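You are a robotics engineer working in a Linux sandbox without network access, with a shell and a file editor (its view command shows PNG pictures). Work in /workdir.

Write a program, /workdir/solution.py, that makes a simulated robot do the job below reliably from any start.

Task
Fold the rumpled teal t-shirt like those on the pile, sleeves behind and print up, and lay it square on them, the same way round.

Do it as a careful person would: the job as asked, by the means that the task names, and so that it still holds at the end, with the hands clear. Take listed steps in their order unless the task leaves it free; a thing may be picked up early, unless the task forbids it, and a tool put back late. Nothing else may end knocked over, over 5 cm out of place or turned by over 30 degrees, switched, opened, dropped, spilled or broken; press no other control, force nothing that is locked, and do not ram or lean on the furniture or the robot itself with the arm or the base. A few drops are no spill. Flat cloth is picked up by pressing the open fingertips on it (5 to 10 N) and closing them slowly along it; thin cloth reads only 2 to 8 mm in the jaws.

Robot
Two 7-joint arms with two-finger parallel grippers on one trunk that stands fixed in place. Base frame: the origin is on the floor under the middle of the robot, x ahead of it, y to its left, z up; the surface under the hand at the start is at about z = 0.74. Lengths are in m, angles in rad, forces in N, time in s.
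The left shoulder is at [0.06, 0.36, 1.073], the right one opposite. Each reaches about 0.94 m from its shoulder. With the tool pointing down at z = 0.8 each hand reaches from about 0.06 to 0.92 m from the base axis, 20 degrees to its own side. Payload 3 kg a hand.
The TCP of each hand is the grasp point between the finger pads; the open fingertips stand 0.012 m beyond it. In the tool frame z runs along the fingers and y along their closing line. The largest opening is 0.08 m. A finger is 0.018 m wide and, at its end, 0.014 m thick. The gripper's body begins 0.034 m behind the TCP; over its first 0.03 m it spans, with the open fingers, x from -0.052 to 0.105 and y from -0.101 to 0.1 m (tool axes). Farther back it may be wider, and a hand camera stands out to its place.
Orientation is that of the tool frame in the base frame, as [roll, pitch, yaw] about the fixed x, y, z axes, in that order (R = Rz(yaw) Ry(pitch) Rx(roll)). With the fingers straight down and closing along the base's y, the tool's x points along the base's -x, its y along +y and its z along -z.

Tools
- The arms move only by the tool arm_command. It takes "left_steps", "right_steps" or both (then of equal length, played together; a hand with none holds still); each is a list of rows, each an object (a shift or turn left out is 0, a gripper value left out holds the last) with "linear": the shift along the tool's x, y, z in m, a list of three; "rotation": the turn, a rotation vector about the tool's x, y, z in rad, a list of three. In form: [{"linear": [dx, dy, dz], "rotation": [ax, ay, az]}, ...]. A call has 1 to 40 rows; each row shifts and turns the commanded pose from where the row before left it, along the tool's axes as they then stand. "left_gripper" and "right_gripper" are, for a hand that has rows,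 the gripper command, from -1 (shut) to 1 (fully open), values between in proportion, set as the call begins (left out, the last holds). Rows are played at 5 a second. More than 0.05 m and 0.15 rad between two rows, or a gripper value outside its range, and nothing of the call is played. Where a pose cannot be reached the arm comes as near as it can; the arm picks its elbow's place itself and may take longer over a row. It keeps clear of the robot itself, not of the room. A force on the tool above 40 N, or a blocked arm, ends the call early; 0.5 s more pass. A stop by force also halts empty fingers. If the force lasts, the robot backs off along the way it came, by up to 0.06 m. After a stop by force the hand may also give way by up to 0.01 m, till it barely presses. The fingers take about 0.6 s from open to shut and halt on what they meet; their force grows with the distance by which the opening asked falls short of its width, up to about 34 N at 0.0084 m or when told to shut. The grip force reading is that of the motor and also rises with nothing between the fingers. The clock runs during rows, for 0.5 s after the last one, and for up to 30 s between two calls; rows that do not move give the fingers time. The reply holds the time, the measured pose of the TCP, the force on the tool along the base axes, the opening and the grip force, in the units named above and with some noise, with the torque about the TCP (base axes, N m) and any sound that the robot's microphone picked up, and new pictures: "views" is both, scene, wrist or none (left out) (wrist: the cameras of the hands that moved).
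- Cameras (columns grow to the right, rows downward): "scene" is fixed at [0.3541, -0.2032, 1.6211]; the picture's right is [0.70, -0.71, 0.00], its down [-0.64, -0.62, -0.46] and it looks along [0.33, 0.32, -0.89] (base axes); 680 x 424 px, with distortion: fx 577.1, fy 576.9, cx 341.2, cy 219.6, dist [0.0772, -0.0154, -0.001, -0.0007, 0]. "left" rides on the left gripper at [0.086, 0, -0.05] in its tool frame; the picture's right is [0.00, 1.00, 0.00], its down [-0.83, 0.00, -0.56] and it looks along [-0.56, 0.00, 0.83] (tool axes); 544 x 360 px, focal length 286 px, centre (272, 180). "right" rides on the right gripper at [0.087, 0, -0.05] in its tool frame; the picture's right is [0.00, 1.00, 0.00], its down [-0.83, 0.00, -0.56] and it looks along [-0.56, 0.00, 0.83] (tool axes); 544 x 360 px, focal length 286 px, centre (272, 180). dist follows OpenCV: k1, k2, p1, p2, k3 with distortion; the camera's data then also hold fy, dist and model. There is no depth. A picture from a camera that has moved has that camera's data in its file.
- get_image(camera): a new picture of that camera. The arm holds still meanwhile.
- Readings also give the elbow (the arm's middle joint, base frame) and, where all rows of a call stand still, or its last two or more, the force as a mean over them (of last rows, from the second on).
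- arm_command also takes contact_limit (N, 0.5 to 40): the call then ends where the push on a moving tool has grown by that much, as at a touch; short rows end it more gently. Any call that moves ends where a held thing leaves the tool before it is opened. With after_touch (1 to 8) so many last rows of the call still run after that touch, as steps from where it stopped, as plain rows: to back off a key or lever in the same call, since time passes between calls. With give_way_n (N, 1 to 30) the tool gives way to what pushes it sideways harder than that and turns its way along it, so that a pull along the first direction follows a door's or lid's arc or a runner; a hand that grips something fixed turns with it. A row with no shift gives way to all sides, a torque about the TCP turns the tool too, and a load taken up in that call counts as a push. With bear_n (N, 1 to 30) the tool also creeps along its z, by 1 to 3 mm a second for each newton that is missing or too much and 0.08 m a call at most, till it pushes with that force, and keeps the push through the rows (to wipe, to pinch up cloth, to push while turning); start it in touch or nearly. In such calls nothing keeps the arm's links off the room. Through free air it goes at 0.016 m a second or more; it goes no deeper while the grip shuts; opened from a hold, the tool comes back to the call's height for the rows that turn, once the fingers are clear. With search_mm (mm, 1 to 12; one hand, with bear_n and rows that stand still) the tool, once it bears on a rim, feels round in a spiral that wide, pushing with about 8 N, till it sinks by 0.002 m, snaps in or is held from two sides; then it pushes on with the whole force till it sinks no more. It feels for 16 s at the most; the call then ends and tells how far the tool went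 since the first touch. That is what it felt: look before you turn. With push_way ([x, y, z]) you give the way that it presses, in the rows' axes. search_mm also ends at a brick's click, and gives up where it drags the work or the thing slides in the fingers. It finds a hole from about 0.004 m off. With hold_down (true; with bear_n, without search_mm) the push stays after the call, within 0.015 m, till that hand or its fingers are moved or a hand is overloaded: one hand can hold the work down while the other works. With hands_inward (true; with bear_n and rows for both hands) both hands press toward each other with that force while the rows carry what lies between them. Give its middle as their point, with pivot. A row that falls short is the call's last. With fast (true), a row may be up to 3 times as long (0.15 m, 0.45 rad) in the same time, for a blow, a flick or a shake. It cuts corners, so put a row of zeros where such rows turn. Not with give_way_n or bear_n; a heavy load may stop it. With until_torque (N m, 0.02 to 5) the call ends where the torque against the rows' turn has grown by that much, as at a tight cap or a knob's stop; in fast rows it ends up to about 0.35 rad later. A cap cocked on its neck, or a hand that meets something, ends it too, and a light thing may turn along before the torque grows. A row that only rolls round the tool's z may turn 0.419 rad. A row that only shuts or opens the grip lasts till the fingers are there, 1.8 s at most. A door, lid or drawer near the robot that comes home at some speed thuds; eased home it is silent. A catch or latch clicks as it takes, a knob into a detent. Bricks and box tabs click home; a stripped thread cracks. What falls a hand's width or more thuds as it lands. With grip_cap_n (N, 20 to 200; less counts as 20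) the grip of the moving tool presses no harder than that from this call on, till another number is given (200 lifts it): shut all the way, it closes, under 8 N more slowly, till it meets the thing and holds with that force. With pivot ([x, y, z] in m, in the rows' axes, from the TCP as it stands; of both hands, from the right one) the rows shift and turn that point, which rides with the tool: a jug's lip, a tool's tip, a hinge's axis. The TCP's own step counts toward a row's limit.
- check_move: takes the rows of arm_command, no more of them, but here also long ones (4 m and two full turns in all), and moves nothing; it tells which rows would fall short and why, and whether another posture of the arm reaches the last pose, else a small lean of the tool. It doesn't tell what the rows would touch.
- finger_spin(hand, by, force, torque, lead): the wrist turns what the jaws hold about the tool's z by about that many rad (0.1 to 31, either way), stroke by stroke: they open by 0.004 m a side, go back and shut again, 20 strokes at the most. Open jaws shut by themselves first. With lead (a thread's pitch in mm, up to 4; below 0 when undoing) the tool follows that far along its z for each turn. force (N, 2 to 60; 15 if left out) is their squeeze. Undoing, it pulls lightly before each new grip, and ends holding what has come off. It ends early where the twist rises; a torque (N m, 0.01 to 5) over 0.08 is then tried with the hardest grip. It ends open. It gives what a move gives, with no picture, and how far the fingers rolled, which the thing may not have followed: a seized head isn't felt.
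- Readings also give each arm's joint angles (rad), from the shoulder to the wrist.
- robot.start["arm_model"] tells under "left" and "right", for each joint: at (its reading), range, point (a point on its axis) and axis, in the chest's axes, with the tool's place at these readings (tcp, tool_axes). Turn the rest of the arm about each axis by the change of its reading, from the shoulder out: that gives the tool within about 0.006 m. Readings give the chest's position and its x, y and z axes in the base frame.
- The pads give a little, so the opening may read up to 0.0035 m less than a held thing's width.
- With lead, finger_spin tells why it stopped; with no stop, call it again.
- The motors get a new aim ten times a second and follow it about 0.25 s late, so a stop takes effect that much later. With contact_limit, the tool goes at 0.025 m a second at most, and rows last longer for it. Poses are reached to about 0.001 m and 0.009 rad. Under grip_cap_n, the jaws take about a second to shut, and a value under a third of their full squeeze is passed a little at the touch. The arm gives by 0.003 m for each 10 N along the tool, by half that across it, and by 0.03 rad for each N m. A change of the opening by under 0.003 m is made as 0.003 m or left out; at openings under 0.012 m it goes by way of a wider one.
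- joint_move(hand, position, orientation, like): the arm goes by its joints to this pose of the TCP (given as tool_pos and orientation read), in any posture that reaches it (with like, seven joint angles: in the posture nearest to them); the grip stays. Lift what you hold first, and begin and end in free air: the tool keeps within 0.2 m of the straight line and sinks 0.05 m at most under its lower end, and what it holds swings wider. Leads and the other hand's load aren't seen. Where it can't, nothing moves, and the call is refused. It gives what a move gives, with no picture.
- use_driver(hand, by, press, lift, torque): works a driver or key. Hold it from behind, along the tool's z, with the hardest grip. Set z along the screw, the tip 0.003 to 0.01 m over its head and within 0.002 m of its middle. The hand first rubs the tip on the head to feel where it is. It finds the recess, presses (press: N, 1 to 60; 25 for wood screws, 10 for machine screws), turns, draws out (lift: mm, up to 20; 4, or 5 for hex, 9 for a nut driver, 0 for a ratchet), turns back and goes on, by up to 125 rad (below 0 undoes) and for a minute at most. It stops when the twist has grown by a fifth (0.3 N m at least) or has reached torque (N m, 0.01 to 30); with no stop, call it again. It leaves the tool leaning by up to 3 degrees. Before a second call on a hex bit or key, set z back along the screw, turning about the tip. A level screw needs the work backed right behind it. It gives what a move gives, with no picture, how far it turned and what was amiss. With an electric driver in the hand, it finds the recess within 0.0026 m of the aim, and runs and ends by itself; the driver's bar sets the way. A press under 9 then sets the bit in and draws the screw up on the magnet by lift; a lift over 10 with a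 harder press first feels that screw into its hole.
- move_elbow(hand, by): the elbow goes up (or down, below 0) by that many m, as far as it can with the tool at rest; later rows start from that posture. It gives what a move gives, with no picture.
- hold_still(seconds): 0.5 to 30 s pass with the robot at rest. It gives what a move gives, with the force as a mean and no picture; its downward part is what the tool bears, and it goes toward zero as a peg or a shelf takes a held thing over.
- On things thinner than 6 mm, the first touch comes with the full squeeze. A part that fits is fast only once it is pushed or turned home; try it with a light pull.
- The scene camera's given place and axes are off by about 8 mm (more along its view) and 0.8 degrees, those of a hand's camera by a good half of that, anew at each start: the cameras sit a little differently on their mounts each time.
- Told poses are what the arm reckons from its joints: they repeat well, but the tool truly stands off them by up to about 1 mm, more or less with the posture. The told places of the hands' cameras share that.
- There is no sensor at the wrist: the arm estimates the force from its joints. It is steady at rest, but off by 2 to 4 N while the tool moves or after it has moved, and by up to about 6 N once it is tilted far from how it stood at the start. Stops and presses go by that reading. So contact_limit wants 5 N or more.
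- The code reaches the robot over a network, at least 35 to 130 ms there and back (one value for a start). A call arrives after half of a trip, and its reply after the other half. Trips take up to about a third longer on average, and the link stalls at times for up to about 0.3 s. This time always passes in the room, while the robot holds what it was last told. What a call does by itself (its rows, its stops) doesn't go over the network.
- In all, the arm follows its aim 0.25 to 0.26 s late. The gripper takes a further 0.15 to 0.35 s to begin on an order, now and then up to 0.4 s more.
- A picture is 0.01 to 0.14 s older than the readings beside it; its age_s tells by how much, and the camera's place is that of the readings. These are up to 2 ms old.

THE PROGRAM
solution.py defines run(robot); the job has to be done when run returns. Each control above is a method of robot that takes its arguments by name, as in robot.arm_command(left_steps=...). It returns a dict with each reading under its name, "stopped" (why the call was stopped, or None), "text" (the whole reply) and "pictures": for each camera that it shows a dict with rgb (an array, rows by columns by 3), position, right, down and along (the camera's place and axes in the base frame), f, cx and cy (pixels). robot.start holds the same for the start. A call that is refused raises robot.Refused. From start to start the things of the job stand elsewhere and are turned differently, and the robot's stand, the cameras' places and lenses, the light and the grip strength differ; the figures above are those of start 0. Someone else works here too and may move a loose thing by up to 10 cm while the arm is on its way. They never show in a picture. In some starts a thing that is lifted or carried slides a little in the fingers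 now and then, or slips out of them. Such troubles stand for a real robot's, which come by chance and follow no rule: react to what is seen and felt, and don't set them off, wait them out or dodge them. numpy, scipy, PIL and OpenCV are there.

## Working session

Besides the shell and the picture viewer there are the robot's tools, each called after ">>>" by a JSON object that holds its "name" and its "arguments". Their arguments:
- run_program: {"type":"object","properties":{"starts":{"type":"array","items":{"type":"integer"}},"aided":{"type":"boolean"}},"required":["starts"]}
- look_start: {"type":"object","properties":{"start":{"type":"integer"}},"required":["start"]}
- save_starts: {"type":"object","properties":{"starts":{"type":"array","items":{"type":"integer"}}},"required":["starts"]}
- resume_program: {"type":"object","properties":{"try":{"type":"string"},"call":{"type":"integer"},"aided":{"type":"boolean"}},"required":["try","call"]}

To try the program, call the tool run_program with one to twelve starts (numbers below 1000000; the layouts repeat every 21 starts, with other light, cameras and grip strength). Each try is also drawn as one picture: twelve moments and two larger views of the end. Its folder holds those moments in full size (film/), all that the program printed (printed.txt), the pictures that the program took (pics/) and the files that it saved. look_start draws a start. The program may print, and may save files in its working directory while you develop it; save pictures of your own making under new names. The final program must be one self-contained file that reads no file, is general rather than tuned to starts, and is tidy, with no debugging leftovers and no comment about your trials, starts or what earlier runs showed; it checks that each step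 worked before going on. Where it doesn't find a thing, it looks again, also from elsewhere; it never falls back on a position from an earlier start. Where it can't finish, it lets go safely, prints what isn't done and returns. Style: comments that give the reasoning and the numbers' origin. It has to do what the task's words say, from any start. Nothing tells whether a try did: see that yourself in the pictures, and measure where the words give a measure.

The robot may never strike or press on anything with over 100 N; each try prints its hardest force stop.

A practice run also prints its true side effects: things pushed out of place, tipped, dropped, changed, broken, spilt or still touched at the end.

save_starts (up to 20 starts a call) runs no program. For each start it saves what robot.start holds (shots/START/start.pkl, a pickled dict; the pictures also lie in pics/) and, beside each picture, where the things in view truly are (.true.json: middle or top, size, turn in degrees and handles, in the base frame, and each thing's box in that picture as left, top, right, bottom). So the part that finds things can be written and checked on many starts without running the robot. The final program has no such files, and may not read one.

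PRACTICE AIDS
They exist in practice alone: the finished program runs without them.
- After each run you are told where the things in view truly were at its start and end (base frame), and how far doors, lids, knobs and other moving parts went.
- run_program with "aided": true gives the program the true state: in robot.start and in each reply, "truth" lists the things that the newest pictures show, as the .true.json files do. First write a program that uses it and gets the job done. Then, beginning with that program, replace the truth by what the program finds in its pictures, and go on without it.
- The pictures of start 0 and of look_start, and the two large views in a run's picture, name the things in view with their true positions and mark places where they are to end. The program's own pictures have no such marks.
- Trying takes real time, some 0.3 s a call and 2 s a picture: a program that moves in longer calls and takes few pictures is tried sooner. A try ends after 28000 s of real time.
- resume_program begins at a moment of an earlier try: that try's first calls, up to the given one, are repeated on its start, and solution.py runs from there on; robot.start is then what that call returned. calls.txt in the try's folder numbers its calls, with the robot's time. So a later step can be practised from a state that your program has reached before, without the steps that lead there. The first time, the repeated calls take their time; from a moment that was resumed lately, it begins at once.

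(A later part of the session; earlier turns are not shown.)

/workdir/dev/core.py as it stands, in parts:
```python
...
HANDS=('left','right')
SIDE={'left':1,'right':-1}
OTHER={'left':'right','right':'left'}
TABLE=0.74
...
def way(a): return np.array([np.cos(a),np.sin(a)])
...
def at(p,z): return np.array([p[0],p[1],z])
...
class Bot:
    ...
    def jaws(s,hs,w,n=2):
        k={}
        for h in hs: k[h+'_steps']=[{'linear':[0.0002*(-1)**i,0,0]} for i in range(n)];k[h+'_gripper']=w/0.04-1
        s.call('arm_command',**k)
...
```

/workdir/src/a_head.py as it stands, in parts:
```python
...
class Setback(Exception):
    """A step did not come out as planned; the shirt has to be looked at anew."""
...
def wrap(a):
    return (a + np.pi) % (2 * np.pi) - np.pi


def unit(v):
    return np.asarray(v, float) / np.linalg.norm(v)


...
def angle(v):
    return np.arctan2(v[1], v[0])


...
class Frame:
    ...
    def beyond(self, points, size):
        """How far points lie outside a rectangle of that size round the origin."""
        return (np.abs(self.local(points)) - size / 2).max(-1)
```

View /workdir/m.png

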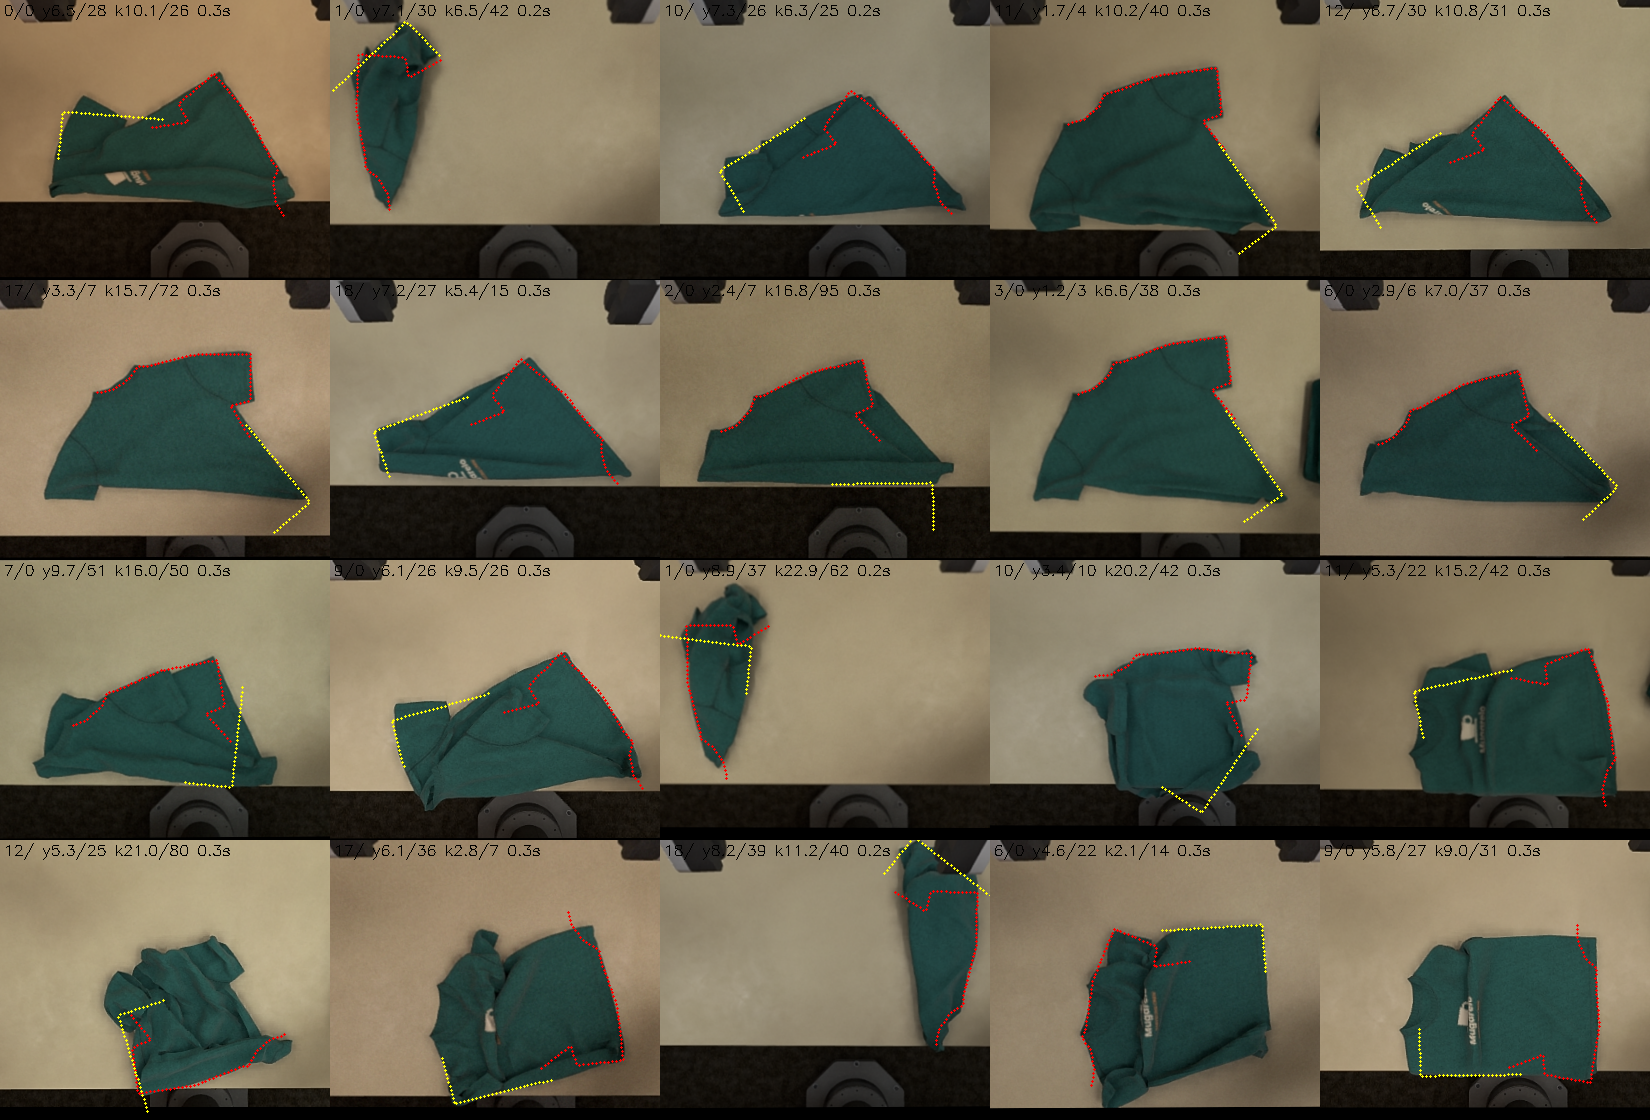

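```bash
cd /workdir/src && cat > c_arm.py <<'E'
# ---------------------------------------------------------------- the arms' geometry
#
# A pose is [x, y, z, heading, lean x, lean y]. The heading points from the hand's camera to
# its fingers, and the jaws close across it; the lean tips the fingers that way from straight
# down. The functions here take whole arrays of poses.

def shoulder(hand):
    return np.array([0.06, 0.36 * SIDE[hand], 1.073])


def tool_axes(poses):
    poses = np.asarray(poses, float)
    none = np.zeros(poses.shape[:-1])
    lean = Rotation.from_rotvec(np.stack([poses[..., 5], -poses[..., 4], none], -1))
    spin = Rotation.from_rotvec(np.stack([none, none, poses[..., 3]], -1))
    return (lean * spin).as_matrix() @ np.diag([-1.0, 1.0, -1.0])


def usual(hand, heading):
    """The same heading within the wrist's range, whose middle points 0.8 rad inwards."""
    return wrap(heading + 0.8 * SIDE[hand]) - 0.8 * SIDE[hand]


def dot(a, b):
    return (a * b).sum(-1, keepdims=True)


def wrist(hand, poses, axes):
    """The wrist lies 0.207 m behind the TCP and 0.088 m off the tool's axis (arm model)."""
    z = axes[..., 2]
    knuckle = poses[..., :3] - 0.207 * z
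    back = shoulder(hand) - knuckle
    back -= dot(back, z) * z
    return knuckle + 0.088 * back / np.sqrt(dot(back, back))


def overreach(hand, poses):
    """By about how many metres poses are out of reach; negative within it."""
    poses = np.asarray(poses, float)
    axes = tool_axes(poses)
    too_far = np.linalg.norm(wrist(hand, poses, axes) - shoulder(hand), axis=-1) - 0.70
    out = poses[..., :2] - shoulder(hand)[:2]
    radius = np.linalg.norm(out, axis=-1)
    # The last joint turns the heading 1.8 rad outwards and 3.35 rad inwards from straight out.
    outwards = SIDE[hand] * (poses[..., 3] - np.arctan2(out[..., 1], out[..., 0]))
    twisted = 0.1 * np.maximum(outwards - 1.8, -3.35 - outwards)
    # Close to the shoulder the elbow cannot fold enough to point the fingers outwards.
    lean = dot(axes[..., :2, 2], out)[..., 0] / radius
    cramped = 0.2 * (lean - 1.3 * (radius - 0.25) - 1.2 * np.maximum(0, poses[..., 2] - 0.9))
    return np.max([too_far, twisted, cramped], axis=0)


# The lowest corners of the gripper's body and camera, in the tool's axes.
UNDERSIDE = np.array([(x, s * y, -0.034) for x, y in ((0.105, 0.025), (0.03, 0.1), (-0.03, 0.1), (-0.052, 0.04))
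                      for s in (1, -1)])
# Balls that cover gripper, camera and flange: place in the tool's axes, and radius.
HAND_BALLS = np.array([(0, -0.07, -0.07, 0.036), (0, -0.035, -0.07, 0.036), (0, 0, -0.07, 0.04),
                       (0, 0.035, -0.07, 0.036), (0, 0.07, -0.07, 0.036), (0.08, 0, -0.06, 0.032),
                       (0, 0, -0.13, 0.055), (0, 0, -0.19, 0.052), (0, 0, -0.25, 0.048)])
BALL_RADII = np.r_[HAND_BALLS[:, 3], [0.065] * 5]


def in_base(poses, axes, points):
    return poses[..., None, :3] + np.einsum("...ij,nj->...ni", axes, points)


def arm_balls(hand, poses):
    """Middles of balls that cover the hand and the forearm, with the elbow up."""
    axes = tool_axes(poses)
    joint = wrist(hand, poses, axes)
    span = np.linalg.norm(joint - shoulder(hand), axis=-1, keepdims=True)
    out = (joint - shoulder(hand)) / span
    up = [0, 0, 1] - out[..., 2:] * out
    foot = (0.327 ** 2 - 0.393 ** 2 + span ** 2) / (2 * span)  # upper arm and forearm
    elbow = shoulder(hand) + foot * out + up * np.sqrt(np.maximum(0.327 ** 2 - foot ** 2, 0) / dot(up, up))
    forearm = np.stack([joint + t * (elbow - joint) for t in (0, 0.15, 0.3, 0.5, 0.75)], -2)
    return np.concatenate([in_base(poses, axes, HAND_BALLS[:, :3]), forearm], -2)


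def arm_gaps(left, right):
    """The gap between the arms for each pair out of two lists of poses."""
    a, b = arm_balls("left", left).astype("f4"), arm_balls("right", right).astype("f4")
    gaps = np.linalg.norm(a[:, None, :, None] - b[None, :, None, :], axis=-1)
    return (gaps - BALL_RADII[:, None] - BALL_RADII).min((2, 3))


def tip_height(lean):
    """How far the fingertips (12 mm beyond the TCP, 18 mm wide) reach below the TCP."""
    return 0.012 * np.cos(lean) + 0.009 * np.abs(np.sin(lean))


E
cat > d_arms.py <<'E'
# ---------------------------------------------------------------- driving the arms

class Arms:
    """Both arms with their jaws and cameras."""

    def __init__(self, robot):
        self.robot, self.reading = robot, robot.start
        self.aim = {}        # commanded places of hands that rest on something
        self.holding = set()
        self.pile = None
        self.mount_error = {hand: np.zeros(6) for hand in HANDS}

    def place(self, hand):
        return np.array(self.reading[hand + "_tool_pos"], float)

    def axes(self, hand):
        return Rotation.from_euler("xyz", self.reading[hand + "_orientation"]).as_matrix()

    def pose(self, hand):
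        axes = self.axes(hand)
        lean = axes[:2, 2] / np.sinc(np.arccos(np.clip(-axes[2, 2], -1, 1)) / np.pi)
        upright = Rotation.from_rotvec([-lean[1], lean[0], 0]).apply(axes[:, 1])
        return np.r_[self.place(hand), usual(hand, angle(upright) - np.pi / 2), lean]

    def shifted(self, hand, by):
        return self.pose(hand) + np.r_[by, 0, 0, 0]

    # -- choosing how to hold the hands

    def options(self, hand, point, heading, swing, pinching=False):
        """Poses at a point, with headings up to swing from the one wished, and their faults.

        For a pinch the hand may be turned right round, the point is on the surface, and the
        hand leans only so that both fingertips stay level."""
        turns = np.linspace(-swing, swing, 2 * int(np.ceil(swing / 0.2)) + 1)
        if pinching:
            rows = [(*(point[:2] - 0.006 * np.sin(lean) * way(h)), point[2] + tip_height(lean) + 0.0005,
                     h, *(lean * way(h)), abs(turn))
                    for turn, flip, lean in itertools.product(turns, (0, np.pi), np.arange(-0.6, 0.41, 0.1))
                    for h in [usual(hand, heading + turn + flip)]]
        else:
            leans = [(0, 0)] + [r * way(a) for r in np.arange(0.15, 1.1, 0.15) for a in np.arange(12) * np.pi / 6]
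            rows = [(*point, heading + turn, *lean, abs(turn)) for turn in turns for lean in leans]
        poses, turned = np.array(rows)[:, :6], np.array(rows)[:, 6]
        corners = in_base(poses, tool_axes(poses), UNDERSIDE)
        floor = np.full(corners.shape[:2], TABLE + 0.012)
        if self.pile:
            floor[self.pile.beyond(corners, PILE_SIZE) < 0.025] = PILE_TOP + 0.003
        faults = np.maximum(overreach(hand, poses), 0) + np.maximum((floor - corners[..., 2]).max(1), 0)
        # A centimetre of fault outweighs any lean, turn or twist of the wrist.
        costs = (100 * faults + 0.3 * turned + 0.3 * np.linalg.norm(poses[:, 4:], axis=1)
                 + 0.03 * np.abs(poses[:, 3] + 0.8 * SIDE[hand]))
        return poses, costs, faults

    def choose(self, wishes, swing=0.4, pinching=False):
        """The best poses for {hand: (point, heading)}, and by how much they fall short."""
        found = {hand: self.options(hand, *wish, swing, pinching) for hand, wish in wishes.items()}
        best = {hand: np.argsort(costs)[:120] for hand, (_, costs, _) in found.items()}
        picks, crowding = {hand: order[0] for hand, order in best.items()}, 0
        if len(found) == 2:
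            crowded = np.maximum(0.04 - arm_gaps(*(found[h][0][best[h]] for h in HANDS)), 0)
            total = 30 * crowded + np.add.outer(*(found[h][1][best[h]] for h in HANDS))
            pair = np.unravel_index(total.argmin(), total.shape)
            picks, crowding = {h: best[h][i] for h, i in zip(HANDS, pair)}, crowded[pair] - 0.02
        return ({hand: found[hand][0][i] for hand, i in picks.items()},
                max(crowding, *(found[hand][2][i] for hand, i in picks.items())))

    def through(self, stages, swing=0.4):
        """Poses for a list of {hand: point}, each with about the heading the hand has now."""
        return [self.choose({hand: (point, self.pose(hand)[3]) for hand, point in stage.items()}, swing)[0]
                for stage in stages]

    # -- moving

    def command(self, **arguments):
        self.reading = self.robot.arm_command(**arguments)
        for hand in list(self.holding):
            if self.reading[hand + "_width"] < 0.0007:  # empty jaws read 0, cloth 2 mm or more
                self.holding.discard(hand)
                raise Setback(f"the cloth slipped from the {hand} hand")
        return self.reading["stopped"]

    def move(self, stages, step=0.045, jaws=None, touching=False, **limits):
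        """Go straight from each {hand: pose} to the next. Returns True if a limit ended it."""
        hands = [hand for hand in HANDS if any(hand in stage for stage in stages)]
        now = {hand: np.r_[self.aim.pop(hand, self.place(hand)), self.pose(hand)[3:]] for hand in hands}
        axes = {hand: self.axes(hand) for hand in hands}
        rows = {hand: [] for hand in hands}
        for stage in stages:
            change = {hand: stage.get(hand, now[hand]) - now[hand] for hand in hands}
            count = int(max(max(np.linalg.norm(c[:3]) / step, np.linalg.norm(c[3:]) / 0.125)
                            for c in change.values())) + 1
            for hand, _ in itertools.product(hands, range(count)):
                now[hand] = now[hand] + change[hand] / count
                turn = Rotation.from_matrix(axes[hand].T @ tool_axes(now[hand])).as_rotvec()
                turn /= max(1, np.linalg.norm(turn) / 0.148)
                rows[hand].append({"linear": (axes[hand].T @ change[hand][:3] / count).tolist(),
                                   "rotation": turn.tolist()})
                axes[hand] = axes[hand] @ Rotation.from_rotvec(turn).as_matrix()
        for first in range(0, len(rows[hands[0]]), 40):
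            arguments = {hand + "_steps": rows[hand][first:first + 40] for hand in hands}
            if jaws is not None:
                arguments.update({hand + "_gripper": jaws / 0.04 - 1 for hand in hands})
            stopped = self.command(**arguments, **limits)
            if stopped and limits:
                return True
            if stopped:
                raise Setback(stopped)
        if touching:
            self.aim.update({hand: now[hand][:3] for hand in hands})
        if max(np.linalg.norm(self.place(hand) - now[hand][:3]) for hand in hands) > 0.025:
            raise Setback("an arm fell short of its goal")
        return False

    def set_jaws(self, hands, opening):
        # Rows that barely move, since a row that stands still waits for the slowly closing jaws.
        arguments = {}
        for hand in hands:
            arguments[hand + "_steps"] = [{"linear": [0.0002 * sign, 0, 0]} for sign in (1, -1)]
            arguments[hand + "_gripper"] = opening / 0.04 - 1
        self.command(**arguments)

    def pinch(self, wishes, swing=0.4, opening=0.03, clear=0.07):
        """Press the open fingertips on the cloth at {hand: (point, heading)} and close them."""
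        poses, fault = self.choose({hand: (at(p, TABLE) if len(p) == 2 else p, heading)
                                    for hand, (p, heading) in wishes.items()}, swing, pinching=True)
        if fault > 0.012:
            raise Setback("the cloth is out of reach")
        # The steps shrink towards the table, as the arm overshoots a sudden stop. The cloth's
        # own thickness then gives the 5 to 10 N of pressure.
        self.move([{hand: pose + [0, 0, above, 0, 0, 0] for hand, pose in poses.items()}
                   for above in (clear, 0.022, 0.009, 0.003, 0)], jaws=opening, touching=True)
        self.set_jaws(poses, 0.013)  # gather the cloth first, then squeeze it
        self.set_jaws(poses, 0)
        caught = {hand for hand in poses if self.reading[hand + "_width"] > 0.001}
        self.holding |= caught
        if caught != set(poses):
            raise Setback("the fingers missed the cloth")

    def release(self, hands, opening=0.03, rise=0.07):
        hands = list(hands)
        self.holding -= set(hands)
        self.set_jaws(hands, opening)
        self.move([{hand: self.shifted(hand, [0, 0, rise]) for hand in hands}])

    # -- cameras

    def raw_picture(self, hand):
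        return self.robot.get_image(camera=hand)["pictures"][hand]

    def picture(self, hand):
        return remounted(self.raw_picture(hand), self.mount_error[hand])


def remounted(picture, error):
    """The picture with its camera shifted and turned by error, given in the camera's axes."""
    axes = np.transpose([picture["right"], picture["down"], picture["along"]])
    right, down, along = (axes @ Rotation.from_rotvec(error[3:]).as_matrix()).T
    return {**picture, "position": picture["position"] + axes @ error[:3],
            "right": right, "down": down, "along": along}


def camera_pose(target, heading, lean, distance, off_centre=(0, 0)):
    """The pose from which a hand's camera sees the target that far off its axis (tangents)."""
    pose = np.r_[0, 0, 0, heading, lean * way(heading)]
    right, down = off_centre
    ray = unit([-0.56 - 0.83 * down, right, 0.83 - 0.56 * down])  # the camera's axes in the tool's
    pose[:3] = target - tool_axes(pose) @ ([0.086, 0, -0.05] + distance * ray)
    return pose


def parked(hand):
    return np.array([0.42, 0.56 * SIDE[hand], 1.06, -0.5 * SIDE[hand], 0, 0])


E
cat > /tmp/e.py <<'E'
import sys,glob,os,pickle,time
os.chdir('/workdir')
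for f in 'a_head b_vision c_arm d_arms'.split(): exec(open('src/%s.py'%f).read())
np.set_printoptions(precision=2,suppress=True,linewidth=200)
class R: start={}
A=Arms(R)
for x in (0.4,0.53):
 for y in (-0.15,0.0,0.15,0.3):
  for far in HANDS:
    t=time.time()
    P,f=A.choose({far:(np.array([x+0.145,y,0.74]),0),OTHER[far]:(np.array([x,y,0.74]),0)},0.8,True)
    print(x,y,'far',far,'fault %.3f gap %.3f'%(f,arm_gaps(P['left'][None],P['right'][None])[0,0]),P['left'][3:],P['right'][3:],'%.2f'%(time.time()-t))
# recorded stops
for l,r in (([0.493,-0.023,0.866,-0.0,0,0],[0.594,-0.128,0.827,0,0,0]),([0.688,0.053,0.865,-0.8,0,0],[0.481,-0.096,0.838,0.8,0,0]),([0.701,-0.089,0.895,0,0.2,-0.1],[0.497,-0.179,0.851,0,0,0])):
    print(arm_gaps(np.array([l]),np.array([r])))
E
python3 /tmp/e.py
```

```text
0.4 -0.15 far left fault 0.000 gap 0.040 [-3.14 -0.1  -0.  ] [0.  0.2 0. ] 0.17
0.4 -0.15 far right fault 0.000 gap 0.042 [-0.   0.2 -0. ] [ 0.  -0.4 -0. ] 0.11
0.4 0.0 far left fault 0.000 gap 0.042 [-3.14 -0.1  -0.  ] [0.  0.3 0. ] 0.10
0.4 0.0 far right fault 0.000 gap 0.042 [-0.   0.3 -0. ] [ 3.14 -0.1   0.  ] 0.10
0.4 0.15 far left fault 0.000 gap 0.042 [-0.  -0.4  0. ] [0.  0.2 0. ] 0.10
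0.4 0.15 far right fault 0.000 gap 0.040 [-0.   0.2 -0. ] [ 3.14 -0.1   0.  ] 0.10
0.4 0.3 far left fault 0.000 gap 0.039 [-0.  -0.3  0. ] [0.  0.3 0. ] 0.10
0.4 0.3 far right fault 0.005 gap 0.015 [-0.   0.1 -0. ] [0.8  0.21 0.22] 0.11
0.53 -0.15 far left fault 0.001 gap 0.027 [-0.8   0.07 -0.07] [0.2  0.29 0.06] 0.10
0.53 -0.15 far right fault 0.000 gap 0.049 [-3.14  0.5   0.  ] [ 3.14 -0.2   0.  ] 0.10
0.53 0.0 far left fault 0.000 gap 0.041 [ 0.2  -0.29 -0.06] [0.  0.3 0. ] 0.10
0.53 0.0 far right fault 0.000 gap 0.041 [-0.   0.3 -0. ] [-0.2  -0.29  0.06] 0.10
0.53 0.15 far left fault 0.000 gap 0.049 [-3.14 -0.2  -0.  ] [ 3.14  0.5  -0.  ] 0.10
0.53 0.15 far right fault 0.001 gap 0.027 [-0.2   0.29 -0.06] [0.8  0.07 0.07] 0.10
0.53 0.3 far left fault 0.000 gap 0.042 [-3.14 -0.2  -0.  ] [ 3.14  0.5  -0.  ] 0.10
0.53 0.3 far right fault 0.037 gap 0.003 [-0.4   0.28 -0.12] [3.74 0.5  0.34] 0.10
[[-0.]]
[[0.1]]
[[0.05]]
```

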